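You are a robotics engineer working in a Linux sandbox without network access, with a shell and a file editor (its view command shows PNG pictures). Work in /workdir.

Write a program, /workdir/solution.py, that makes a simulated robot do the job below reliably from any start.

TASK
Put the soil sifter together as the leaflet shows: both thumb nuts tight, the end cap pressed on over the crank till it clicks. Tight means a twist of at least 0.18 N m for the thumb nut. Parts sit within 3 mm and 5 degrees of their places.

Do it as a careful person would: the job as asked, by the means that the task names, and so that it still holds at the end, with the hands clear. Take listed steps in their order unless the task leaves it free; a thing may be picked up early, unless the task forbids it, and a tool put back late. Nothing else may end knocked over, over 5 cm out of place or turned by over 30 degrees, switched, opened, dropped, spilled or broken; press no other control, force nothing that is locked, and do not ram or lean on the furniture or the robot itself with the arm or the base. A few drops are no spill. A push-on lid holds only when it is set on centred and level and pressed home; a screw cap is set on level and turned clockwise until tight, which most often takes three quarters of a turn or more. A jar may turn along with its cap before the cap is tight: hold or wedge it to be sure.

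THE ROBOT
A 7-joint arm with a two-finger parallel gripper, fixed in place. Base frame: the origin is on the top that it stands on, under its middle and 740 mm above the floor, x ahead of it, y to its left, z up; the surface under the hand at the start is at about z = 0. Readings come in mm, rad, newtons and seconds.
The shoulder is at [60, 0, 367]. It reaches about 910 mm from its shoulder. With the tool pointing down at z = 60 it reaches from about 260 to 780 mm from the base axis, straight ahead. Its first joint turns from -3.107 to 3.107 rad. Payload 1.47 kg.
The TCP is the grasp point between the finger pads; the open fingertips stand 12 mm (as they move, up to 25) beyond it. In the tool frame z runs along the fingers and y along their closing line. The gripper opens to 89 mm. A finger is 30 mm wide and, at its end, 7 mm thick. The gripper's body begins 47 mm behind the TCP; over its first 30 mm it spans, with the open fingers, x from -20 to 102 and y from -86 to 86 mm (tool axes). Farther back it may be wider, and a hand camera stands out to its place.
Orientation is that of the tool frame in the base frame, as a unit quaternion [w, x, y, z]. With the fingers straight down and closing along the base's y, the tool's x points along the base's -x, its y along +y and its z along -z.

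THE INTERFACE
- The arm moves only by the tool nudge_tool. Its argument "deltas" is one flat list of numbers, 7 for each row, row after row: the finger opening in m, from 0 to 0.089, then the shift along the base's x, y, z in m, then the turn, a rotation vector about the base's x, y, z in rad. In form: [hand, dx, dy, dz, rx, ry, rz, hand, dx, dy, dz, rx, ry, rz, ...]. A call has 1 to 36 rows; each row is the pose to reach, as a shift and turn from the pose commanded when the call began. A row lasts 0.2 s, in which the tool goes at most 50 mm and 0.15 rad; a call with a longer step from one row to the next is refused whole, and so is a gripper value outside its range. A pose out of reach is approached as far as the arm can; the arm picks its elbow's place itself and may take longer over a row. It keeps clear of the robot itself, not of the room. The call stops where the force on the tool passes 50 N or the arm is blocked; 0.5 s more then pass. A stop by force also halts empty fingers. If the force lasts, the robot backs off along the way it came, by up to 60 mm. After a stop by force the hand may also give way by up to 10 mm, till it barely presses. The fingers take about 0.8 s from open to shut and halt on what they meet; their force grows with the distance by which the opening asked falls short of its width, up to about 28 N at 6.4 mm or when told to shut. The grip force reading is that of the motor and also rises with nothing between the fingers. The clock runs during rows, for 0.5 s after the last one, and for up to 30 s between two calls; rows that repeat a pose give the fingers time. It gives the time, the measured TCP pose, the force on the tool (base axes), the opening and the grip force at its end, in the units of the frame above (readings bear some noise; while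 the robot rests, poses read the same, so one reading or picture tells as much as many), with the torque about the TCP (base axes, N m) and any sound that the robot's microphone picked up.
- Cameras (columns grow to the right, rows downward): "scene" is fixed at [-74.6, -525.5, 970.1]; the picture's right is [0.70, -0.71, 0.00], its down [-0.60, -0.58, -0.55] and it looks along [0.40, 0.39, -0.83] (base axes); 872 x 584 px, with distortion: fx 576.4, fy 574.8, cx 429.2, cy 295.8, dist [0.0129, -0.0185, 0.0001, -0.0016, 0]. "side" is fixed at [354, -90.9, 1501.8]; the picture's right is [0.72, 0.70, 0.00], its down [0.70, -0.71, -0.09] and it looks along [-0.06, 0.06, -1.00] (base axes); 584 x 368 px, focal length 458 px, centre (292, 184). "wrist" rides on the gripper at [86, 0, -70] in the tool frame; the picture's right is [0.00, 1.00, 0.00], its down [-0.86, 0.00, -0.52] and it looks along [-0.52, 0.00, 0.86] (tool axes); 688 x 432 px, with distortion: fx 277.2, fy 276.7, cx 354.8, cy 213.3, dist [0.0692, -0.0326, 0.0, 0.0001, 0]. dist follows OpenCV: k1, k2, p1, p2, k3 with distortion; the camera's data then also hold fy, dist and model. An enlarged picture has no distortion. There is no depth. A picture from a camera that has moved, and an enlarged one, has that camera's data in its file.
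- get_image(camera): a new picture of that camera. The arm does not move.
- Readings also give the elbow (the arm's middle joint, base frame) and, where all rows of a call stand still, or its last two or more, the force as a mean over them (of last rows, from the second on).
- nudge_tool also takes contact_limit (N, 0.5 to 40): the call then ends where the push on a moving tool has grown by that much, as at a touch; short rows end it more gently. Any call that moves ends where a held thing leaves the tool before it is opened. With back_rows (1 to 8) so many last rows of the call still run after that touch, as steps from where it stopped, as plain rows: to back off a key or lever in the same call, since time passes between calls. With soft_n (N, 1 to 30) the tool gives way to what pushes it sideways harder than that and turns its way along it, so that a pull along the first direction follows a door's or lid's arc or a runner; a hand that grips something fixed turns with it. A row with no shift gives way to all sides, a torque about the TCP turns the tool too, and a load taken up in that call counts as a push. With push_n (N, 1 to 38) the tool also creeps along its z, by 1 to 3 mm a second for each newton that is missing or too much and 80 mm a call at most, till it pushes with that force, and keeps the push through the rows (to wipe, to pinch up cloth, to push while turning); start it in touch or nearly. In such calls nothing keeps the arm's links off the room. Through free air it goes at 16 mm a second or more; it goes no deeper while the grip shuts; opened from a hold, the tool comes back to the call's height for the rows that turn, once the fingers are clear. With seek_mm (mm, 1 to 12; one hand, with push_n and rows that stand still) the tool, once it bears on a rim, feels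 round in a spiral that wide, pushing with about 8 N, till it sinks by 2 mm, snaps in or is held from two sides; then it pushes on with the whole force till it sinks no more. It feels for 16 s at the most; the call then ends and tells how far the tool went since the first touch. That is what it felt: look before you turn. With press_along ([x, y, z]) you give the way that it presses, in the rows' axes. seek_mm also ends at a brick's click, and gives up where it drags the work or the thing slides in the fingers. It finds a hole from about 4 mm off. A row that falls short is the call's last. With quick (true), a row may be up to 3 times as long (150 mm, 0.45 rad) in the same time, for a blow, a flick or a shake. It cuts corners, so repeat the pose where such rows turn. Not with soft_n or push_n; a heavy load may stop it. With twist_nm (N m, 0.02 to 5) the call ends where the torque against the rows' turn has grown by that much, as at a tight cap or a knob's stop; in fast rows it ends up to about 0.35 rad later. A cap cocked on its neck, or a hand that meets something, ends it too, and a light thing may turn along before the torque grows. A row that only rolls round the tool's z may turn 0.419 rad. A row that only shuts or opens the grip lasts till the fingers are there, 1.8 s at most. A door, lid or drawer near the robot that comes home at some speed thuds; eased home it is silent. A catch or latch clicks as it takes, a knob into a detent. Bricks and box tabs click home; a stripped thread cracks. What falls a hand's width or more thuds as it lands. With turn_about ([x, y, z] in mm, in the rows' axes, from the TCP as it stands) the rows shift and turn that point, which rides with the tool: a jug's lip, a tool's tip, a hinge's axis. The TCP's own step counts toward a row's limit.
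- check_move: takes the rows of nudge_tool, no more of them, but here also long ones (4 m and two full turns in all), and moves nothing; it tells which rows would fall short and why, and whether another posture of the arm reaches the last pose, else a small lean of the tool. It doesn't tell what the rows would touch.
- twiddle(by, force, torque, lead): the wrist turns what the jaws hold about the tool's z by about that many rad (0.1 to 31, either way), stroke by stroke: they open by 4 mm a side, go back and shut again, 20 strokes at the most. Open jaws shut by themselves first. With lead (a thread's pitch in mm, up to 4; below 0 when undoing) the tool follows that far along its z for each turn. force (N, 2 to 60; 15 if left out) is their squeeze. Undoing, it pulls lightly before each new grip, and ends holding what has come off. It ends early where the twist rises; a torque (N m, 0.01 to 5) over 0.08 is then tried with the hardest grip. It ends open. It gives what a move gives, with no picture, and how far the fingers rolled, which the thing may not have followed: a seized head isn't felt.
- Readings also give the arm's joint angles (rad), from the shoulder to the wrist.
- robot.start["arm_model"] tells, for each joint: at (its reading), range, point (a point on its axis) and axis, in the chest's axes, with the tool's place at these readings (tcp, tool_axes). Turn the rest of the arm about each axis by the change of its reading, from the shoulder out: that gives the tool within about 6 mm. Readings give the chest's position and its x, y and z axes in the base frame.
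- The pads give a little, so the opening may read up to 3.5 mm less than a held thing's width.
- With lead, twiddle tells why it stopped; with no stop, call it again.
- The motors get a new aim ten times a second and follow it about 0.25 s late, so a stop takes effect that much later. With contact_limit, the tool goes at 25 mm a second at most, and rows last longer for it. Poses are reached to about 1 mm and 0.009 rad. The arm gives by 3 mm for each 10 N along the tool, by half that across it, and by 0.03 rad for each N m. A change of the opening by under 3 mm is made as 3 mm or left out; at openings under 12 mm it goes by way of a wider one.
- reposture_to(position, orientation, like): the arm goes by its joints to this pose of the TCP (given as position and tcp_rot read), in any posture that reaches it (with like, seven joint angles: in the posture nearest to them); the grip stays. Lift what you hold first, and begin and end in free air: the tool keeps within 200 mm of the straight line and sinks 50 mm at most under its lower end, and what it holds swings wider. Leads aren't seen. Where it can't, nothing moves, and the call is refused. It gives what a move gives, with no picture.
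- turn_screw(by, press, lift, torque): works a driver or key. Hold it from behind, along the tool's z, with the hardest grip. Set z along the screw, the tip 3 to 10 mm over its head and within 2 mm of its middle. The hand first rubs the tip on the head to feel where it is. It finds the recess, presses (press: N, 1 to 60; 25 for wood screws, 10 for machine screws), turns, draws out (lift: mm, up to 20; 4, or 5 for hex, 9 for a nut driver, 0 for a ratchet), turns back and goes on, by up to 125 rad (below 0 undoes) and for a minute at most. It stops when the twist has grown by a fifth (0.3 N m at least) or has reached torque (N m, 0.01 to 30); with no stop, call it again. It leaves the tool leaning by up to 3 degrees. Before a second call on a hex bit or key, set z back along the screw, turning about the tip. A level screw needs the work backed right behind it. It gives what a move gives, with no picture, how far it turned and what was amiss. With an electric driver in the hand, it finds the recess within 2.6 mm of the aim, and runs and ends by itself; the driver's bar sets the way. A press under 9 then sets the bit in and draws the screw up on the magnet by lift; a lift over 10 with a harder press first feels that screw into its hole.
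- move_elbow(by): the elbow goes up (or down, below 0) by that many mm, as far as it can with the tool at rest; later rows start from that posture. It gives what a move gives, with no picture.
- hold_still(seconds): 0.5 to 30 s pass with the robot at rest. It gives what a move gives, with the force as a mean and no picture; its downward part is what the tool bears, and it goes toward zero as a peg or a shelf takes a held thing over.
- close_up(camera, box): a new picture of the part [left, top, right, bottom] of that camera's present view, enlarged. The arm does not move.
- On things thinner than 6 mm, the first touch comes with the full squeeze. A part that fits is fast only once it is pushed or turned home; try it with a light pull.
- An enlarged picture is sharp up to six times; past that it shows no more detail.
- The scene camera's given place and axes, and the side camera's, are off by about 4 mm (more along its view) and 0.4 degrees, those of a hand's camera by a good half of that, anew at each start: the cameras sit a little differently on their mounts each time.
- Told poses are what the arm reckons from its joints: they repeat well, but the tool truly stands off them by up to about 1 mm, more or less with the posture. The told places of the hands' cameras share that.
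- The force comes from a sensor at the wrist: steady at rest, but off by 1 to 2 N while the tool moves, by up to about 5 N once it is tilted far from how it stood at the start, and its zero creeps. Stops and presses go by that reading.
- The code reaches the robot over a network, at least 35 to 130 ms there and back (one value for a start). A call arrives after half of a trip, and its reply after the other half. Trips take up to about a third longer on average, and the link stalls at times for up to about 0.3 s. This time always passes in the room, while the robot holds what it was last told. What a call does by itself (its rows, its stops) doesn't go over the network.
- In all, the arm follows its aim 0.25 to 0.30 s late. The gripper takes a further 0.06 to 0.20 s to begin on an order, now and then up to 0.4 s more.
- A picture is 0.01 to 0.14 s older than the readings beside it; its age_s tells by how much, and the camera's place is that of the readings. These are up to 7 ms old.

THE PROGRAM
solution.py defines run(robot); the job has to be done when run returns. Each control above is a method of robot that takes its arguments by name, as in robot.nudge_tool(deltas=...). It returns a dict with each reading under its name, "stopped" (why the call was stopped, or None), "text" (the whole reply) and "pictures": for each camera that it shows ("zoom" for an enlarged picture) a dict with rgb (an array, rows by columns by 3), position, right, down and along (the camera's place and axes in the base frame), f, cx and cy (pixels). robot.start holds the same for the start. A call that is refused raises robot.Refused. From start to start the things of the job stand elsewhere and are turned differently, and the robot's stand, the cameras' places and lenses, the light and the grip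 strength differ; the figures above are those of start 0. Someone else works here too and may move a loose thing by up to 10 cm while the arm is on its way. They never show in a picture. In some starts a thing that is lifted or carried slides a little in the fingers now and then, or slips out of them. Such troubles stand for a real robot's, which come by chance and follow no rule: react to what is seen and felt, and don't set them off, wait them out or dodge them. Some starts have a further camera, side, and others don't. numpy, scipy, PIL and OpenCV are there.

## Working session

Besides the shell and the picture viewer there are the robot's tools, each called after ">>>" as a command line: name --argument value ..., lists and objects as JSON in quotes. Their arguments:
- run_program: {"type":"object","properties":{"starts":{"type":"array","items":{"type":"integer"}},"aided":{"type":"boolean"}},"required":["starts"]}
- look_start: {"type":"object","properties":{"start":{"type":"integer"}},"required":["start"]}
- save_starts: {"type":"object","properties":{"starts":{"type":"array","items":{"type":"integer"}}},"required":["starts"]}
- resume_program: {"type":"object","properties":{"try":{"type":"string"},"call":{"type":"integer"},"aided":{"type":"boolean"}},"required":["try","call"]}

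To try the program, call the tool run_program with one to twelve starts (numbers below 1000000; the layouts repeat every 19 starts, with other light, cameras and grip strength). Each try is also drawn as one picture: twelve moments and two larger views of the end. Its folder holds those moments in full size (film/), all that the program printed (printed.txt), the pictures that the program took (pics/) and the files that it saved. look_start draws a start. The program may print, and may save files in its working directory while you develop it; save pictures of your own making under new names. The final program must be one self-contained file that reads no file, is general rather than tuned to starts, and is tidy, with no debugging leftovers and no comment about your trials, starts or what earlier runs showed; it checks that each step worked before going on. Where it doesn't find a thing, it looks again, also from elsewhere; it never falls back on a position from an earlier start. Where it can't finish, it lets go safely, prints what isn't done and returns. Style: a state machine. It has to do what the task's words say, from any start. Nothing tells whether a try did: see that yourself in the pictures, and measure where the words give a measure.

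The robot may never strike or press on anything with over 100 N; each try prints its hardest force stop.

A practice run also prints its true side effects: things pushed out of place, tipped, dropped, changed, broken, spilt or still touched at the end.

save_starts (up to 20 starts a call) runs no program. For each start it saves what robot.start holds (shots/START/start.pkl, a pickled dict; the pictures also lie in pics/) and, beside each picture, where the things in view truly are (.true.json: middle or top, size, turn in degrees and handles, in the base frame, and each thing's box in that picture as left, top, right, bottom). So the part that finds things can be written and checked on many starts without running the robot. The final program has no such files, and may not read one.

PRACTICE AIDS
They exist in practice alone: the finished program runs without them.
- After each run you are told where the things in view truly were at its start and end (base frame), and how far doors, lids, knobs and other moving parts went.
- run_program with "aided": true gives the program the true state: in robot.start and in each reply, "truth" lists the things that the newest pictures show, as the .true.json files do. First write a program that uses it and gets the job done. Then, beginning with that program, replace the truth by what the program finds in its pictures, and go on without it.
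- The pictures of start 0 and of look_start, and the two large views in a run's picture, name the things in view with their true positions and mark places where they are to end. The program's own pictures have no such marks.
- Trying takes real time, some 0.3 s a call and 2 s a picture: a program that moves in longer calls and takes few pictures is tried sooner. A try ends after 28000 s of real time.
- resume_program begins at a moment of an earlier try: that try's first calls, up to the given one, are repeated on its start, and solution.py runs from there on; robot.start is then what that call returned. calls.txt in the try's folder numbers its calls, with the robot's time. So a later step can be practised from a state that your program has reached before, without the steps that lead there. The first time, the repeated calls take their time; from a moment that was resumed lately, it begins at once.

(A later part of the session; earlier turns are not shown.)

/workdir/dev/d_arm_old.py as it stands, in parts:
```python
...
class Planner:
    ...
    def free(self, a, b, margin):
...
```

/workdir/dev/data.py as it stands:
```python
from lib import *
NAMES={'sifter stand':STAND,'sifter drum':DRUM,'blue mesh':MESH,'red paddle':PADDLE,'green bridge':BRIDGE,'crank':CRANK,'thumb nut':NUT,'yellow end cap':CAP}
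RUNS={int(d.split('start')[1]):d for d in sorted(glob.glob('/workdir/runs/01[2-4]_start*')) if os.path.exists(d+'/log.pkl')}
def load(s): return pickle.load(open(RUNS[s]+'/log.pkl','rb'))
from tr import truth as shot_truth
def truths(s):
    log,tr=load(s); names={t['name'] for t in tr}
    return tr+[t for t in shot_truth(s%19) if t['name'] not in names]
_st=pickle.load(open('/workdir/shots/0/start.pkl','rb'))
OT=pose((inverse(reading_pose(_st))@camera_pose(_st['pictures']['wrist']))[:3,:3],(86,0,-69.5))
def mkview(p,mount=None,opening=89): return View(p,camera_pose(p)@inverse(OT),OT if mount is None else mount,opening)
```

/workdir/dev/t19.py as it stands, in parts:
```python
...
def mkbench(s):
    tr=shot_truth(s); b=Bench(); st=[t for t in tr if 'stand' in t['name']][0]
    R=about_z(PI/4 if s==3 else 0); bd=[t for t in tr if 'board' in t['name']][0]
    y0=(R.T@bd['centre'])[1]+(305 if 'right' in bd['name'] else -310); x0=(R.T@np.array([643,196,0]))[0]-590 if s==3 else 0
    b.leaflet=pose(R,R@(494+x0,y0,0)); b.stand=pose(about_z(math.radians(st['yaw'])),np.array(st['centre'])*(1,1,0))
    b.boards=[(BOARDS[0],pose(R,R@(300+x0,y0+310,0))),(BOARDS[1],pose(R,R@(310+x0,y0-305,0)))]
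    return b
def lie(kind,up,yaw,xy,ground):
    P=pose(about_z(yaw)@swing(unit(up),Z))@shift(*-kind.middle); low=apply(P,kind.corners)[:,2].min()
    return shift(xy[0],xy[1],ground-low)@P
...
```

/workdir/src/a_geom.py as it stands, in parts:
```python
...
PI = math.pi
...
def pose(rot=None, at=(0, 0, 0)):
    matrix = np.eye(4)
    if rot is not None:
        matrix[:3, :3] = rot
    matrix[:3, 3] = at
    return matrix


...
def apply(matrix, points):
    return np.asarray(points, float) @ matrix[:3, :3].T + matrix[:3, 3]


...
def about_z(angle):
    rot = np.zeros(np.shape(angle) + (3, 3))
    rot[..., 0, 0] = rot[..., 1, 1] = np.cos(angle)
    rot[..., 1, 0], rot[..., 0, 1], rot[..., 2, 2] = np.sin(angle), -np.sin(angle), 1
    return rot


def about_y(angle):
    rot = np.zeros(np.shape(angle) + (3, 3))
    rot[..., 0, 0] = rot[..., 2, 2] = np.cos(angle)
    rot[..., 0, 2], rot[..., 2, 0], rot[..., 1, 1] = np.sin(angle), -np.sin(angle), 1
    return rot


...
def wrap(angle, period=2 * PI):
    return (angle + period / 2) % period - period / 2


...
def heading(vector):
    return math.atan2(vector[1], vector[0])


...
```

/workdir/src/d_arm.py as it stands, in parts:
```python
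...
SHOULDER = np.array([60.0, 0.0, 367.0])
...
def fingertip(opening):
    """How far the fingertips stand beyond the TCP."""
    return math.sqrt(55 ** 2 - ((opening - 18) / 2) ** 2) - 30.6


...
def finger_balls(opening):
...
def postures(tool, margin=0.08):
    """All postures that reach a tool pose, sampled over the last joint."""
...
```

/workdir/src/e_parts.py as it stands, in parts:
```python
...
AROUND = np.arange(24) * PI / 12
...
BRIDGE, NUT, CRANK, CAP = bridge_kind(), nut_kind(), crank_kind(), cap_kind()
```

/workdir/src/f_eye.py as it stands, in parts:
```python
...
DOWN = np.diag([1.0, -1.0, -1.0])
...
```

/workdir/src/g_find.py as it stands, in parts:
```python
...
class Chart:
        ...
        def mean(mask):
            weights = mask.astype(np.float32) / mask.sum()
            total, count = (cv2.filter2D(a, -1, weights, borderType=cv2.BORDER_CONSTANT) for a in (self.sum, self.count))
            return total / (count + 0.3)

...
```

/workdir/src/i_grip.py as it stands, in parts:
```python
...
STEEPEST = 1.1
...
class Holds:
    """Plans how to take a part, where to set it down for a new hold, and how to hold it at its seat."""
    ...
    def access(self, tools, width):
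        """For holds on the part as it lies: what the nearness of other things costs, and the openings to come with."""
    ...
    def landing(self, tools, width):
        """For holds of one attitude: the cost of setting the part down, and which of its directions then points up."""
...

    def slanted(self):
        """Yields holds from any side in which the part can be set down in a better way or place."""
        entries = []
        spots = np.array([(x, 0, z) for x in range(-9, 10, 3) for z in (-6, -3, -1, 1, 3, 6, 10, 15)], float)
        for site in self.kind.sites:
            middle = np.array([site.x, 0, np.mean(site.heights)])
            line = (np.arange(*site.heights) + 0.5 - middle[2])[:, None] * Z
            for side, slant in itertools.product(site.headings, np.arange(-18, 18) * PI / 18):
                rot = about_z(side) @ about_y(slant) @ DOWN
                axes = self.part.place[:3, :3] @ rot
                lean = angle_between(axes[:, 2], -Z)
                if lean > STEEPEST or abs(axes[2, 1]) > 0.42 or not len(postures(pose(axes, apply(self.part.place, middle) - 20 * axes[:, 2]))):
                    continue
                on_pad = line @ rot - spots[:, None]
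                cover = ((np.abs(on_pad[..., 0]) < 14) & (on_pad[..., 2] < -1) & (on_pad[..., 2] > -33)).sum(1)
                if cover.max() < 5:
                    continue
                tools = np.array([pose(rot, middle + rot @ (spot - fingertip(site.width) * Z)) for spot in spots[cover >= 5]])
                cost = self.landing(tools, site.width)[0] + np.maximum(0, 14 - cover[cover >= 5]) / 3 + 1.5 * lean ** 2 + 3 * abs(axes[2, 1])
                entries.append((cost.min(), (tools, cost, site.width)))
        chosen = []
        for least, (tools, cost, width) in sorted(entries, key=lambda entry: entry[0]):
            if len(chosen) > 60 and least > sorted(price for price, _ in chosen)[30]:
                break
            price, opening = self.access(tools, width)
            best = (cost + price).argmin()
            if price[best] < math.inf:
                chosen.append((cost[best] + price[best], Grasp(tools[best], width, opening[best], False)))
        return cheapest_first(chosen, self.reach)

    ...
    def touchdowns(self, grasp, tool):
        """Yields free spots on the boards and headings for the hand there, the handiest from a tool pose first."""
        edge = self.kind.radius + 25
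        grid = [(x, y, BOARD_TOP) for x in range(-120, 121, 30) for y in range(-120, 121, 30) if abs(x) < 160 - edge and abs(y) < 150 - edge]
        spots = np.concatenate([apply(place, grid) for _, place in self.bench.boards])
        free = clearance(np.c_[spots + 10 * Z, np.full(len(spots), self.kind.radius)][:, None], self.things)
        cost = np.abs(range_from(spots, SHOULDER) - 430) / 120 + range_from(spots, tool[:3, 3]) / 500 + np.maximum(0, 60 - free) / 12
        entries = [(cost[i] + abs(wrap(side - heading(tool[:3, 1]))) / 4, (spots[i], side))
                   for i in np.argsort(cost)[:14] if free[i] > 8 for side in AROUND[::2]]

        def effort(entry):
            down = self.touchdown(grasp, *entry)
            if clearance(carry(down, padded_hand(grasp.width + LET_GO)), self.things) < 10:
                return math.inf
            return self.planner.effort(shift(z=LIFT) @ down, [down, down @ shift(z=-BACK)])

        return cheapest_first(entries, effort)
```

```bash
cd /workdir; python - <<'E'
def sub(path, a, b):
    s=open(path).read(); assert s.count(a)==1,(path,a,s.count(a)); open(path,'w').write(s.replace(a,b))
s=open('src/i_grip.py').read()
a=s.index('    def slanted(self):'); b=s.index('        chosen = []')
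s=s[:a]+'''    def pads(self, site, rot):
        """For an attitude of the hand: tool poses whose pads cover a site, and how many mm of it they cover."""
        place, middle = self.part.place, np.array([site.x, 0, np.mean(site.heights)])
        rise = place[2, :3] @ rot
        sunk = (finger_balls(site.width + 9)[:, :3] - fingertip(site.width) * Z) @ rise
        height = apply(place, middle)[2] - apply(place, self.kind.corners)[:, 2].min() + sunk.min() - 1.8
        spots = np.array([(x, 0, min(14, (height + x * rise[0]) / -rise[2]) - less) for x in range(-12, 13, 3) for less in (0, 2, 4.5, 9)])
        on_pad = (np.arange(*site.heights) + 0.5 - middle[2])[:, None] * rot[2] - spots[:, None]
        cover = ((np.abs(on_pad[..., 0]) < 14) & (on_pad[..., 2] < -1) & (on_pad[..., 2] > -33)).sum(1)
        return np.array([pose(rot, middle + rot @ (spot - fingertip(site.width) * Z)) for spot in spots[cover >= 5]]), cover[cover >= 5]

    def slanted(self):
        """Yields holds from any side in which the part can be set down in a better way or place."""
        entries = []
        for site in self.kind.sites:
            for side, slant in itertools.product(site.headings, np.arange(-18, 18) * PI / 18):
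                rot = about_z(side) @ about_y(slant) @ DOWN
                rise = self.part.place[2, :3] @ rot
                lean = math.acos(np.clip(-rise[2], -1, 1))
                tools, cover = self.pads(site, rot) if lean < STEEPEST and abs(rise[1]) < 0.42 else ((), ())
                if len(tools) and len(postures(self.part.place @ tools[0])):
                    cost = self.landing(tools, site.width)[0] + np.maximum(0, 14 - cover) / 3 + 1.5 * lean ** 2 + 3 * abs(rise[1])
                    entries.append((cost.min(), (tools, cost, site.width)))
'''+s[b:]
open('src/i_grip.py','w').write(s)
sub('src/i_grip.py','''        entries = [(cost[i] + abs(wrap(side - heading(tool[:3, 1]))) / 4, (spots[i], side))
                   for i in np.argsort(cost)[:14] if free[i] > 8 for side in AROUND[::2]]
''','''        lying = self.landing(grasp.tool[None], grasp.width)[1][0, 2] < 0.8
        entries = [(cost[i] + abs(wrap(side - heading(tool[:3, 1]))) / 4 + 4 * lying * abs(math.sin(side - heading(spots[i] - SHOULDER))),
                    (spots[i], side)) for i in np.argsort(cost)[:14] if free[i] > 8 for side in AROUND[::2]]
''')
E
cd dev; python t19.py; cat > t20.py <<'E'
from t19 import *
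b=mkbench(11); part=b.parts[6]; part.place=lie(CRANK,Y,2.5,(489,-622),0); h=Holds(b,part); site=CRANK.sites[1]
print(part.place, apply(part.place,(57,0,32)))
for side,slant in itertools.product(site.headings, np.arange(-18, 18) * PI / 18):
    rot=about_z(side)@about_y(slant)@DOWN; rise=part.place[2,:3]@rot
    if -rise[2]>0.45 and abs(rise[1])<0.42:
        tools,cover=h.pads(site,rot)
        if len(tools) and len(postures(part.place@tools[0])): print(round(side,2),round(slant,2),len(tools),h.access(tools,21)[0].min())
E
python t20.py
```

```text
paddle lying: 3.7s direct False w 13 open 39.0 lean 30 camz -0.50 slide [0. 0. 0.] | land cost 1.6 part tilt 0 lean 60 camz 0.87 drop -0.0 at [330. 326.] 1.1s
nut side: 5.1s direct False w 29 open 55.0 lean 20 camz -0.34 slide [0. 0. 0.] | land cost 2.2 part tilt 10 lean 60 camz 0.86 drop -0.0 at [ 310. -349.] 1.8s
nut upside: 3.0s direct False w 29 open 55.0 lean 50 camz 0.77 slide [0. 0. 0.] | land cost 6.9 part tilt 100 lean 30 camz -0.50 drop 0.0 at [ 310. -349.] 0.1s
nut leaning: 0.2s direct True w 29 open 55.0 lean 39 camz -0.62 slide [0. 0. 0.]
cap side: 1.4s direct False w 20 open 36.0 lean 10 camz -0.17 slide [0. 0. 0.] | land cost 2.7 part tilt 21 lean 59 camz 0.86 drop 0.0 at [ 310. -349.] 2.2s
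cap upside: 2.4s direct False w 20 open 46.0 lean 60 camz 0.87 slide [0. 0. 0.] | land cost 6.9 part tilt 100 lean 20 camz -0.34 drop 0.5 at [ 280. -319.] 0.1s
crank side: 1.0s direct False w 21 open 47.0 lean 10 camz 0.17 slide [0. 0. 0.] | land cost 6.0 part tilt 90 lean 10 camz 0.17 drop 0.0 at [ 310. -319.] 0.0s
crank up: 0.1s direct True w 22 open 48.0 lean 8 camz 0.14 slide [0. 0. 0.]
drum under plate: 0.7s direct True w 12 open 38.0 lean 0 camz 0.00 slide [24.  0.  0.]
paddle lying: 3.7s direct False w 13 open 39.0 lean 60 camz 0.87 slide [0. 0. 0.] | land cost 0.4 part tilt 0 lean 30 camz -0.50 drop 0.0 at [330. 326.] 0.0s
nut side: 4.5s direct False w 29 open 55.0 lean 20 camz -0.34 slide [0. 0. 0.] | land cost 2.2 part tilt 10 lean 60 camz 0.86 drop -0.0 at [ 310. -379.] 1.7s
nut upside: 2.7s direct False w 29 open 55.0 lean 50 camz 0.77 slide [0. 0. 0.] | land cost 6.9 part tilt 100 lean 30 camz -0.50 drop -0.0 at [ 310. -349.] 0.2s
nut leaning: 5.2s direct False w 29 open 55.0 lean 9 camz -0.15 slide [0. 0. 0.] | land cost 0.4 part tilt 0 lean 30 camz 0.50 drop -0.0 at [ 310. -349.] 0.4s
cap side: 1.0s direct False w 20 open 46.0 lean 10 camz -0.17 slide [0. 0. 0.] | land cost 2.7 part tilt 21 lean 59 camz 0.86 drop 0.0 at [ 310. -379.] 2.2s
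cap upside: 2.4s direct False w 20 open 46.0 lean 60 camz 0.87 slide [0. 0. 0.] | land cost 6.9 part tilt 100 lean 20 camz -0.34 drop 0.5 at [ 280. -319.] 0.2s
crank side: 1.6s direct False w 21 open 37.0 lean 50 camz 0.77 slide [0. 0. 0.] | land cost 0.8 part tilt 8 lean 41 camz -0.64 drop 0.0 at [ 310. -319.] 0.9s
crank up: 0.1s direct True w 22 open 48.0 lean 8 camz 0.14 slide [0. 0. 0.]
drum under plate: 0.8s direct True w 12 open 38.0 lean 0 camz 0.00 slide [24.  0.  0.]
crank far: 3.1s direct False w 21 open 47.0 lean 25 camz 0.40 slide [0. 0. 0.] | land cost 0.3 part tilt 8 lean 25 camz 0.40 drop -0.0 at [267.37 246.37] 0.6s
nut far: 2.0s direct False w 29 open 55.0 lean 39 camz -0.62 slide [0. 0. 0.] | land cost 0.0 part tilt 0 lean 0 camz 0.00 drop 0.0 at [352.22 203.94] 0.1s
cap far: 0.8s direct True w 20 open 46.0 lean 0 camz 0.00 slide [0. 0. 0.]
paddle far lying: 1.7s direct False w 13 open 39.0 lean 10 camz 0.17 slide [0. 0. 0.] | land cost 6.0 part tilt 90 lean 10 camz 0.17 drop 0.0 at [330. 129.] 0.0s
crank far side: 0.6s direct False w 21 open 47.0 lean 20 camz 0.34 slide [0. 0. 0.] | land cost 6.2 part tilt 90 lean 20 camz 0.34 drop 0.0 at [360. 159.] 0.0s
paddle far lying: 1.5s direct False w 13 open 39.0 lean 60 camz 0.87 slide [0. 0. 0.] | land cost 0.4 part tilt 0 lean 30 camz -0.50 drop 0.0 at [330. 129.] 0.0s
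crank far side NO GRASP 0.1s
paddle far lying: 0.7s direct False w 13 open 29.0 lean 18 camz 0.17 slide [0. 0. 0.] | land cost 6.0 part tilt 90 lean 10 camz 0.17 drop -0.0 at [330. 129.] 0.0s
crank far side NO GRASP 0.0s
[[  -0.8    -0.      0.6   497.5 ]
 [   0.6    -0.      0.8  -658.24]
 [   0.      1.      0.     10.7 ]
 [   0.      0.      0.      1.  ]] [ 470.99 -598.49   10.7 ]
1.31 1.22 4 inf
1.31 1.4 7 inf
1.31 1.57 18 inf
1.31 1.75 7 inf
1.31 1.92 4 inf
1.57 0.52 12 inf
1.57 0.7 12 inf
1.57 0.87 15 inf
1.57 1.05 17 inf
1.57 1.22 23 inf
1.57 1.4 27 inf
4.45 -1.92 4 inf
4.45 -1.75 7 inf
4.45 -1.57 18 inf
4.45 -1.4 7 inf
4.45 -1.22 4 inf
4.71 -1.22 23 inf
4.71 -1.05 17 inf
4.71 -0.87 15 inf
4.71 -0.7 12 inf
4.71 -0.52 12 inf
```

```bash
cd /workdir; ls; ls src dev; wc -l src/*.py; cat dev/mk.sh
```

```text
dev
pics
runs
shots
solution.py
src
start0
dev:
base.py
col1.py
d_arm_old.py
data.py
dims.pkl
dims.py
dims2.pkl
ex1.py
ex2.py
ex3.py
ex4.py
ex5.py
ex6.py
ex7.py
exhead.py
extail.py
lib.py
mk.sh
mont.py
pic.py
showlog.py
spy.py
t1.py
t10.py
t11.py
t12.py
t12b.py
t13.py
t13b.py
t14.py
t15.py
t16.py
t17.py
t18.py
t19.py
t2.py
t20.py
t3.py
t4.py
t5.py
t6.py
t7.py
t8.py
t9.py
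tr.py

src:
a_geom.py
b_shape.py
c_vision.py
d_arm.py
e_parts.py
f_eye.py
g_find.py
h_bench.py
i_grip.py
j_job.py
  182 src/a_geom.py
   98 src/b_shape.py
  199 src/c_vision.py
  358 src/d_arm.py
  136 src/e_parts.py
   66 src/f_eye.py
  126 src/g_find.py
  238 src/h_bench.py
  192 src/i_grip.py
  368 src/j_job.py
 1963 total
#!/bin/bash
# mk.sh final | mk.sh dev SKIP_NUTS SIM_CAP REAL_CAP
cd /workdir
if [ "$1" = final ]; then cat src/*.py > solution.py; else (cat src/*.py; echo "SKIP_NUTS, SIM_CAP, REAL_CAP = $2, $3, $4"; cat dev/spy.py) > solution.py; fi
python -c "exec(open('solution.py').read().replace(\"open('log.txt', 'w')\",\"open('/tmp/log.txt','w')\"))"; wc -l solution.py
```

```bash
cd /workdir; cat src/j_job.py
```

```text
# ---------------------------------------------------------------- the job

PECKS = ((0, 0), (1, 0), (-1, 0), (0, 1), (0, -1), (2, 0), (-2, 0), (1, 1), (-1, -1), (1, -1), (-1, 1), (3, 0), (-3, 0))
THREAD_PITCH = 1.25
TIGHT = 0.18
MOST_SETBACKS = 9


class Job:
    """The state machine: each state is a method that does its step, checks it, and gives the next state."""

    def __init__(self, robot):
        self.arm, self.bench = Arm(robot), Bench()
        self.eye = Eye(robot, self.arm)
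        self.scout = Scout(self.arm, self.eye, self.bench)
        self.part = self.grasp = None
        self.surveys, self.trouble = 0, ""

    # ---- helpers

    def planner(self):
        load = None if self.grasp is None else self.grasp.load(self.part.kind)
        return self.bench.planner(round(self.arm.opening), None if load is None else self.part, load)

    def held(self):
        """The pose of the part in the fingers."""
        return self.arm.tool @ inverse(self.grasp.tool)

    def freely(self, what):
        if self.arm.stopped:
            raise Setback(f"met something while {what}")

    def regard_load(self, view):
        """Measures in a picture how the part lies in the fingers; gives its surface, which hides what is behind it."""
        kind, tool = self.part.kind, view.tool
        pivot = self.grasp.tool[:3, 3] + self.grasp.tool[:3, 2] * (fingertip(self.grasp.width) - 8)

        def from_guess(place, reaches):
            return fit(kind.shape, place, [view], reaches, (1.5, 1, 1, 0.02, 0.05, 0.05), None, 400, pivot, tool[:3, :3])

        expected = tool @ inverse(self.grasp.tool)
        place, score = from_guess(expected, (3, 1.5, 1))
        if score < 0.75 or gap(place, expected)[0] > 1.5:
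            hinge = tool @ shift(z=fingertip(self.grasp.width) - 8)
            slides = [shift(x, 0, z) @ pose(about_y(angle)) for x, z in ((0, 0), (0, 4), (0, 8), (0, -4), (4, 0), (-4, 0)) for angle in (0, 0.17, -0.17)]
            rough = [from_guess(hinge @ slide @ inverse(hinge) @ expected, (4, 2))[0] for slide in slides]
            other, better = max((from_guess(guess, (2, 1)) for guess in rough), key=lambda result: result[1])
            if better > score + 0.03:
                place, score = other, better
        if score < 0.4:
            raise Setback(f"the {kind.name} is not to be seen in the fingers")
        self.grasp.tool = inverse(place) @ tool
        return kind.shape.moved(place).bare()

    def shoot_load(self, margin, below=0.0):
        kind = self.part.kind
        return self.eye.shoot(apply(self.held(), kind.middle) - below * Z, kind.radius + margin)

    def aim(self, turned, at_mate):
        """The pose at which the held part comes to rest, on the axis of its mate or at its own seat."""
        part = self.part
        place = shift(z=part.rest - part.seat[2, 3]) @ part.seat
        if at_mate and part.mate is not None:
            top = apply(part.mate.sits, (0, 0, part.mate.kind.corners[:, 2].max() - 5))
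            twist = wrap(heading(part.mate.sits[:3, 0]) - heading(part.mate.seat[:3, 0]), PI) if part.kind is CRANK else 0
            place = pose(about_z(twist) @ place[:3, :3], (top[0], top[1], part.rest))
        return self.bench.stand @ place @ turned

    def feel_down(self, aim, beyond):
        """Lowers the held part to a pose; where it is caught on a rim, it tries again a little to the sides."""
        arm = self.arm
        for count, (x, y) in enumerate(PECKS):
            sidestep = self.part.play * (x * arm.tool[:3, 0] + y * arm.tool[:3, 1]) * (1, 1, 0)
            depth = self.held()[2, 3] - aim[2, 3]
            goal = shift(*sidestep) @ shift(z=depth) @ aim @ self.grasp.tool
            for _ in range(2):
                if gap(goal, arm.tool)[0] > 0.15 or gap(goal, arm.tool)[1] > 0.004:
                    arm.go(goal, pace=3, rest=1)
            arm.nudge((0, 0, -depth - beyond), pace=2.5, contact_limit=3.5)
            if self.held()[2, 3] - aim[2, 3] > 2.2 and count % 4 == 0:
                self.regard_load(self.shoot_load(10))
            if self.held()[2, 3] - aim[2, 3] < 2.2:
                return
            arm.nudge((0, 0, 3), pace=3)
        raise Setback(f"the {self.part.kind.name} does not go in")

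    def let_go(self, away):
        self.arm.set_grip(self.grasp.width + LET_GO)
        self.grasp = None
        self.arm.nudge(away * 0.3, pace=6)
        self.arm.nudge(away * 0.7)

    def withdraw(self):
        """Takes the hand out of a tight place, upward or along its fingers."""
        arm, planner = self.arm, self.planner()
        if planner.hand_gap(arm.tool) < 25:
            ways = [LIFT * Z] if self.grasp else [-BACK * arm.tool[:3, 2], LIFT * Z]
            away = max(ways, key=lambda way: min(planner.hand_gap(shift(*share * way) @ arm.tool) for share in (0.3, 0.6, 1)))
            arm.nudge(away, pace=5, contact_limit=12)

    # ---- states

    def survey(self):
        self.surveys += 1
        self.arm.set_grip(FULL_OPENING)
        self.scout.survey()
        return self.take_stock

    def take_stock(self):
        """Looks at every part from near, and chooses the side of the stand that the crank's knob is to be on."""
        bench = self.bench
        for part in sorted((part for part in bench.parts if part.near is not None), key=lambda part: -heading(part.near - SHOULDER)):
            near = part.near
            if not self.scout.inspect(part, near):
                part.somewhere(near, 150)
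        crank = next(part for part in bench.parts if part.kind is CRANK)
        grasp, costs = Grasp(pose(about_z(PI) @ DOWN, (0, 0, 27)), 22, 48, True), []
        for _ in range(2):
            bench.stand = bench.stand @ spin(PI)
            costs.append(Holds(bench, crank).seating(grasp)[0])
        if costs[0] < costs[1]:
            bench.stand = bench.stand @ spin(PI)
        return self.choose

    def choose(self):
        self.part = next((part for part in self.bench.parts if not part.done), None)
        if self.part is None:
            return self.finish
        return self.find if self.part.place is None else self.pick

    def find(self):
        self.arm.set_grip(FULL_OPENING)
        self.scout.search(self.part)
        return self.pick

    def pick(self):
        arm, part, kind = self.arm, self.part, self.part.kind
        for grasp, slide in Holds(self.bench, part).grasps():
            tool = part.place @ grasp.tool
            arm.set_grip(grasp.opening)
            if arm.travel(self.bench.planner(grasp.opening), tool @ shift(z=-BACK), [tool, shift(z=LIFT) @ tool]):
                break
        else:
            part.somewhere(part.near, 15)
            raise Setback(f"found no way to take the {kind.name}")
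        expected, near = part.place, part.near
        part.somewhere(near, 100)
        view = self.eye.shoot(near, kind.radius + 15)
        place, score = fit(kind.shape, expected, [view], (5, 2.5, 1.2), (4, 4, 0.4, 0.01, 0.01, 0.1), self.bench.screens(near, part))
        if score < 0.5:
            raise Setback(f"the {kind.name} is not where it was")
        tool = place @ grasp.tool
        part.failed.append(tool)
        arm.go(tool @ shift(z=8 - BACK))
        arm.go(tool @ shift(z=-6), contact_limit=4)
        self.freely(f"reaching for the {kind.name}")
        arm.go(tool, pace=1.5, contact_limit=3.5)
        if gap(arm.tool, tool)[0] > 3:
            raise Setback(f"met something beside the {kind.name}")
        arm.set_grip(0)
        if not -4.5 < arm.opening - grasp.width < 2:
            raise Setback(f"the fingers missed the {kind.name}")
        grasp.tool, self.grasp = inverse(place) @ arm.tool, grasp
        aside = apply(inverse(self.bench.stand), place[:3, 3]) - part.seat[:3, 3]
        if kind is NUT and grasp.direct and norm(aside[:2]) < 2.5 and aside[2] < 6:
            return self.tighten
        if slide.any():
            arm.nudge(slide, pace=4, contact_limit=10)
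        arm.nudge((0, 0, 30), pace=4, contact_limit=9)
        if arm.stopped:
            self.grasp = None
            raise Setback(f"the {kind.name} is caught on something")
        arm.nudge((0, 0, LIFT - 30), pace=12)
        if arm.opening < grasp.width - 5:
            raise Setback(f"the {kind.name} stayed behind")
        part.failed.pop()
        return self.insert if grasp.direct else self.set_down

    def set_down(self):
        """Puts the held part on a free spot, as nearly upright as the hold allows."""
        arm, part, holds = self.arm, self.part, Holds(self.bench, self.part)
        self.regard_load(self.shoot_load(10))
        for spot, side in itertools.islice(holds.touchdowns(self.grasp, arm.tool), 4):
            tool = holds.touchdown(self.grasp, spot, side)
            if arm.travel(self.planner(), shift(z=LIFT) @ tool, [tool, tool @ shift(z=-BACK)]):
                break
        else:
            raise Setback(f"found no place for the {part.kind.name}")
        self.regard_load(self.shoot_load(10))
        tool = holds.touchdown(self.grasp, spot, side)
        arm.go(shift(z=LIFT - 10) @ tool)
        arm.go(shift(z=7) @ tool, contact_limit=5)
        self.freely(f"lowering the {part.kind.name}")
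        arm.go(shift(z=-5) @ tool, pace=1.2, contact_limit=3)
        arm.nudge((0, 0, 0.6))
        part.somewhere(apply(self.held(), part.kind.middle), 15)
        self.let_go(-BACK * arm.tool[:3, 2])
        return self.find

    def insert(self):
        """Carries the part over its seat, aims it by sight and lowers it by touch."""
        arm, bench, scout, part = self.arm, self.bench, self.scout, self.part
        cost, turned = Holds(bench, part).seating(self.grasp)
        if cost == math.inf:
            return self.set_down

        def over(height):
            return shift(z=height - part.rest) @ self.aim(turned, True) @ self.grasp.tool

        visits = [over(part.rest)] + ([over(part.rest) @ spin(0.9)] if part.kind is NUT else [])
        if not arm.travel(self.planner(), over(part.hover + 35), visits):
            raise Setback(f"found no way to carry the {part.kind.name}")
        view = self.eye.shoot(apply(bench.stand, STAND.middle), STAND.radius)
        hiding = self.regard_load(view)
        if not scout.track_stand(view, hiding):
            scout.refind_stand()
            raise Setback("the stand is not where it was")
        if part.mate is not None:
            scout.track_sitting(part.mate, [view], hiding)
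        arm.go(over(part.hover), contact_limit=6)
        self.freely(f"lowering the {part.kind.name}")
        view = self.shoot_load(18, 10)
        hiding = self.regard_load(view)
        scout.track_stand(view, hiding)
        if part.mate is not None:
            scout.track_sitting(part.mate, [view], hiding)
        if part.threaded:
            self.feel_down(shift(z=part.threaded - part.rest) @ self.aim(turned, True), 0)
        self.feel_down(self.aim(turned, not part.threaded), 3)
        return {NUT: self.tighten, CAP: self.press}.get(part.kind, self.release)

    def regrip(self, tool):
        """Opens the fingers, rolls the hand to a pose and takes the nut again; gives the torque that is read with no load."""
        arm, width = self.arm, self.grasp.width
        arm.set_grip(width + 12)
        arm.go(tool, whirl=0.4, quick=True)
        zero = arm.torque[2]
        arm.set_grip(0)
        if not -4 < arm.opening - width < 2:
            raise Setback("the nut is not on its stud")
        return zero

    def final_twist(self, zero):
        """Turns the nut on in small steps; true once the twist is well over what counts as tight."""
        twists = []
        for _ in range(14):
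            self.arm.nudge(roll=(0, 0, -0.04 if twists and twists[-1] > 0.1 else -0.07), rest=1)
            twists.append(self.arm.torque[2] - zero)
            if len(twists) > 2 and np.mean(twists[-3:]) > TIGHT + 0.09:
                return True
        return np.mean(twists[-6:]) > TIGHT + 0.02

    def tighten(self):
        """Screws the nut down stroke by stroke, each as wide as there is room for."""
        arm, width = self.arm, self.grasp.width
        planner = self.bench.planner(width + LET_GO, self.part)
        nut = self.held()[:3, 3]
        upright = pose(about_z(heading(arm.tool[:3, 0])) @ DOWN, nut + (3 + fingertip(width)) * Z)
        ends = []
        for sign in (1, -1):
            steps = [upright @ spin(sign * count * PI / 6) for count in range(1, 6 - sum(ends))]
            clear = list(itertools.takewhile(lambda tool: planner.hand_gap(tool) > 1.5 and planner.reaches(arm.q, [tool]), steps))
            ends.append(len(clear))
        ahead, back = np.array(ends) * PI / 6
        stroke, lead, travel = ahead + back, THREAD_PITCH / (2 * PI), max(0.0, (inverse(self.bench.stand) @ self.held())[2, 3] - self.part.seat[2, 3])
        if stroke < 1:
            raise Setback("there is no room to turn the nut")
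        arm.nudge((0, 0, -0.4), (0, 0, -ahead), turn_about=(nut - arm.tool[:3, 3]).tolist(), twist_nm=0.2)
        for turned in np.arange(ahead, 9 * 2 * PI, stroke):
            begin = shift(z=-min(lead * turned, travel)) @ upright @ spin(-back)
            self.regrip(begin)
            arm.nudge((0, 0, -lead * stroke), (0, 0, -stroke), whirl=0.25, quick=True, twist_nm=0.2)
            if arm.stopped and self.final_twist(self.regrip(begin)):
                return self.release
        self.let_go(LIFT * Z)
        self.part.somewhere(nut, 15)
        raise Setback("the nut does not get tight")

    def press(self):
        """Pushes the cap down, giving way to the sides, until it clicks."""
        arm = self.arm
        arm.nudge((0, 0, 1.5), rest=2)
        zero, top = arm.force, arm.tool[2, 3]
        for _ in range(24):
            push = arm.force - zero
            if push[2] > 40:
                break
            arm.nudge((0.12 * push[0], 0.12 * push[1], -0.8), rest=2)
            if "snap" in arm.heard or "click" in arm.heard:
                arm.nudge((0, 0, 0.28 * (arm.force - zero)[2]), pace=2)
                return self.release
        arm.nudge((0, 0, 0.3 * (arm.force - zero)[2]), pace=2)
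        raise Setback("the cap does not click")

    def release(self):
        part = self.part
        part.sits = inverse(self.bench.stand) @ levelled(self.held())
        part.sits[2, 3], part.near = part.seat[2, 3], self.held()[:3, 3]
        self.let_go((part.hover + 45 - part.seat[2, 3]) * Z)
        return self.check

    def seated(self, part, views, free):
        if self.scout.track_sitting(part, views, Shape(), free) < 0.4:
            return False
        return norm(part.sits[:3, 3] - part.seat[:3, 3]) < 3 and tilt(part.sits) < 0.12

    def check(self):
        """Makes sure that the part sits in its place, if need be from other sides."""
        bench, scout, part = self.bench, self.scout, self.part
        self.arm.set_grip(FULL_OPENING if bench.planner(FULL_OPENING).hand_gap(self.arm.tool) > 10 else self.arm.grip)
        view = self.eye.shoot(apply(bench.stand, STAND.middle + 40 * Z), STAND.radius)
        if not scout.track_stand(view, Shape()):
            scout.refind_stand()
        middle = apply(bench.stand @ part.seat, part.kind.middle)
        if not self.seated(part, [self.eye.shoot(middle, part.kind.radius + 15)], 0.3):
            if not self.seated(part, scout.look(middle, part.kind.radius + 20, 2, part), 3):
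                part.somewhere(middle, 15)
                raise Setback(f"the {part.kind.name} does not sit in its place")
        part.done = True
        return self.choose

    def recover(self):
        """Gets the hand free after a setback, and decides how to go on."""
        arm, part = self.arm, self.part
        if part is None:
            return self.survey if self.surveys < 3 else self.give_up
        part.setbacks += 1
        if self.grasp is not None and (arm.opening < self.grasp.width - 5 or "left the tool" in arm.stopped):
            part.somewhere(apply(self.held(), part.kind.middle) * (1, 1, 0) + 20 * Z, 100)
            self.grasp = None
        if self.grasp is None:
            arm.set_grip(max(arm.grip, arm.opening + LET_GO))
        self.withdraw()
        if part.setbacks > MOST_SETBACKS:
            return self.give_up
        if self.grasp is None:
            return self.choose
        return self.insert if self.grasp.direct and part.setbacks % 2 else self.set_down

    def give_up(self):
        if self.grasp is not None:
            try:
                self.set_down()
            except Setback:
                if self.grasp is not None:
                    self.arm.nudge((0, 0, -self.arm.tool[2, 3]), contact_limit=4)
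                    self.let_go(LIFT * Z)
        left = [part.kind.name for part in self.bench.parts if not part.done]
        print(f"Not done: {', '.join(left)} ({self.trouble}).")
        return None

    def finish(self):
        self.arm.nudge((0, 0, 50))
        print("The sifter is put together: both nuts are tight and the cap has clicked on.")
        return None


def run(robot):
    job = Job(robot)
    state = job.survey
    while state is not None:
        try:
            state = state()
        except (Setback, robot.Refused) as setback:
            job.trouble = str(setback)
            state = job.recover
```

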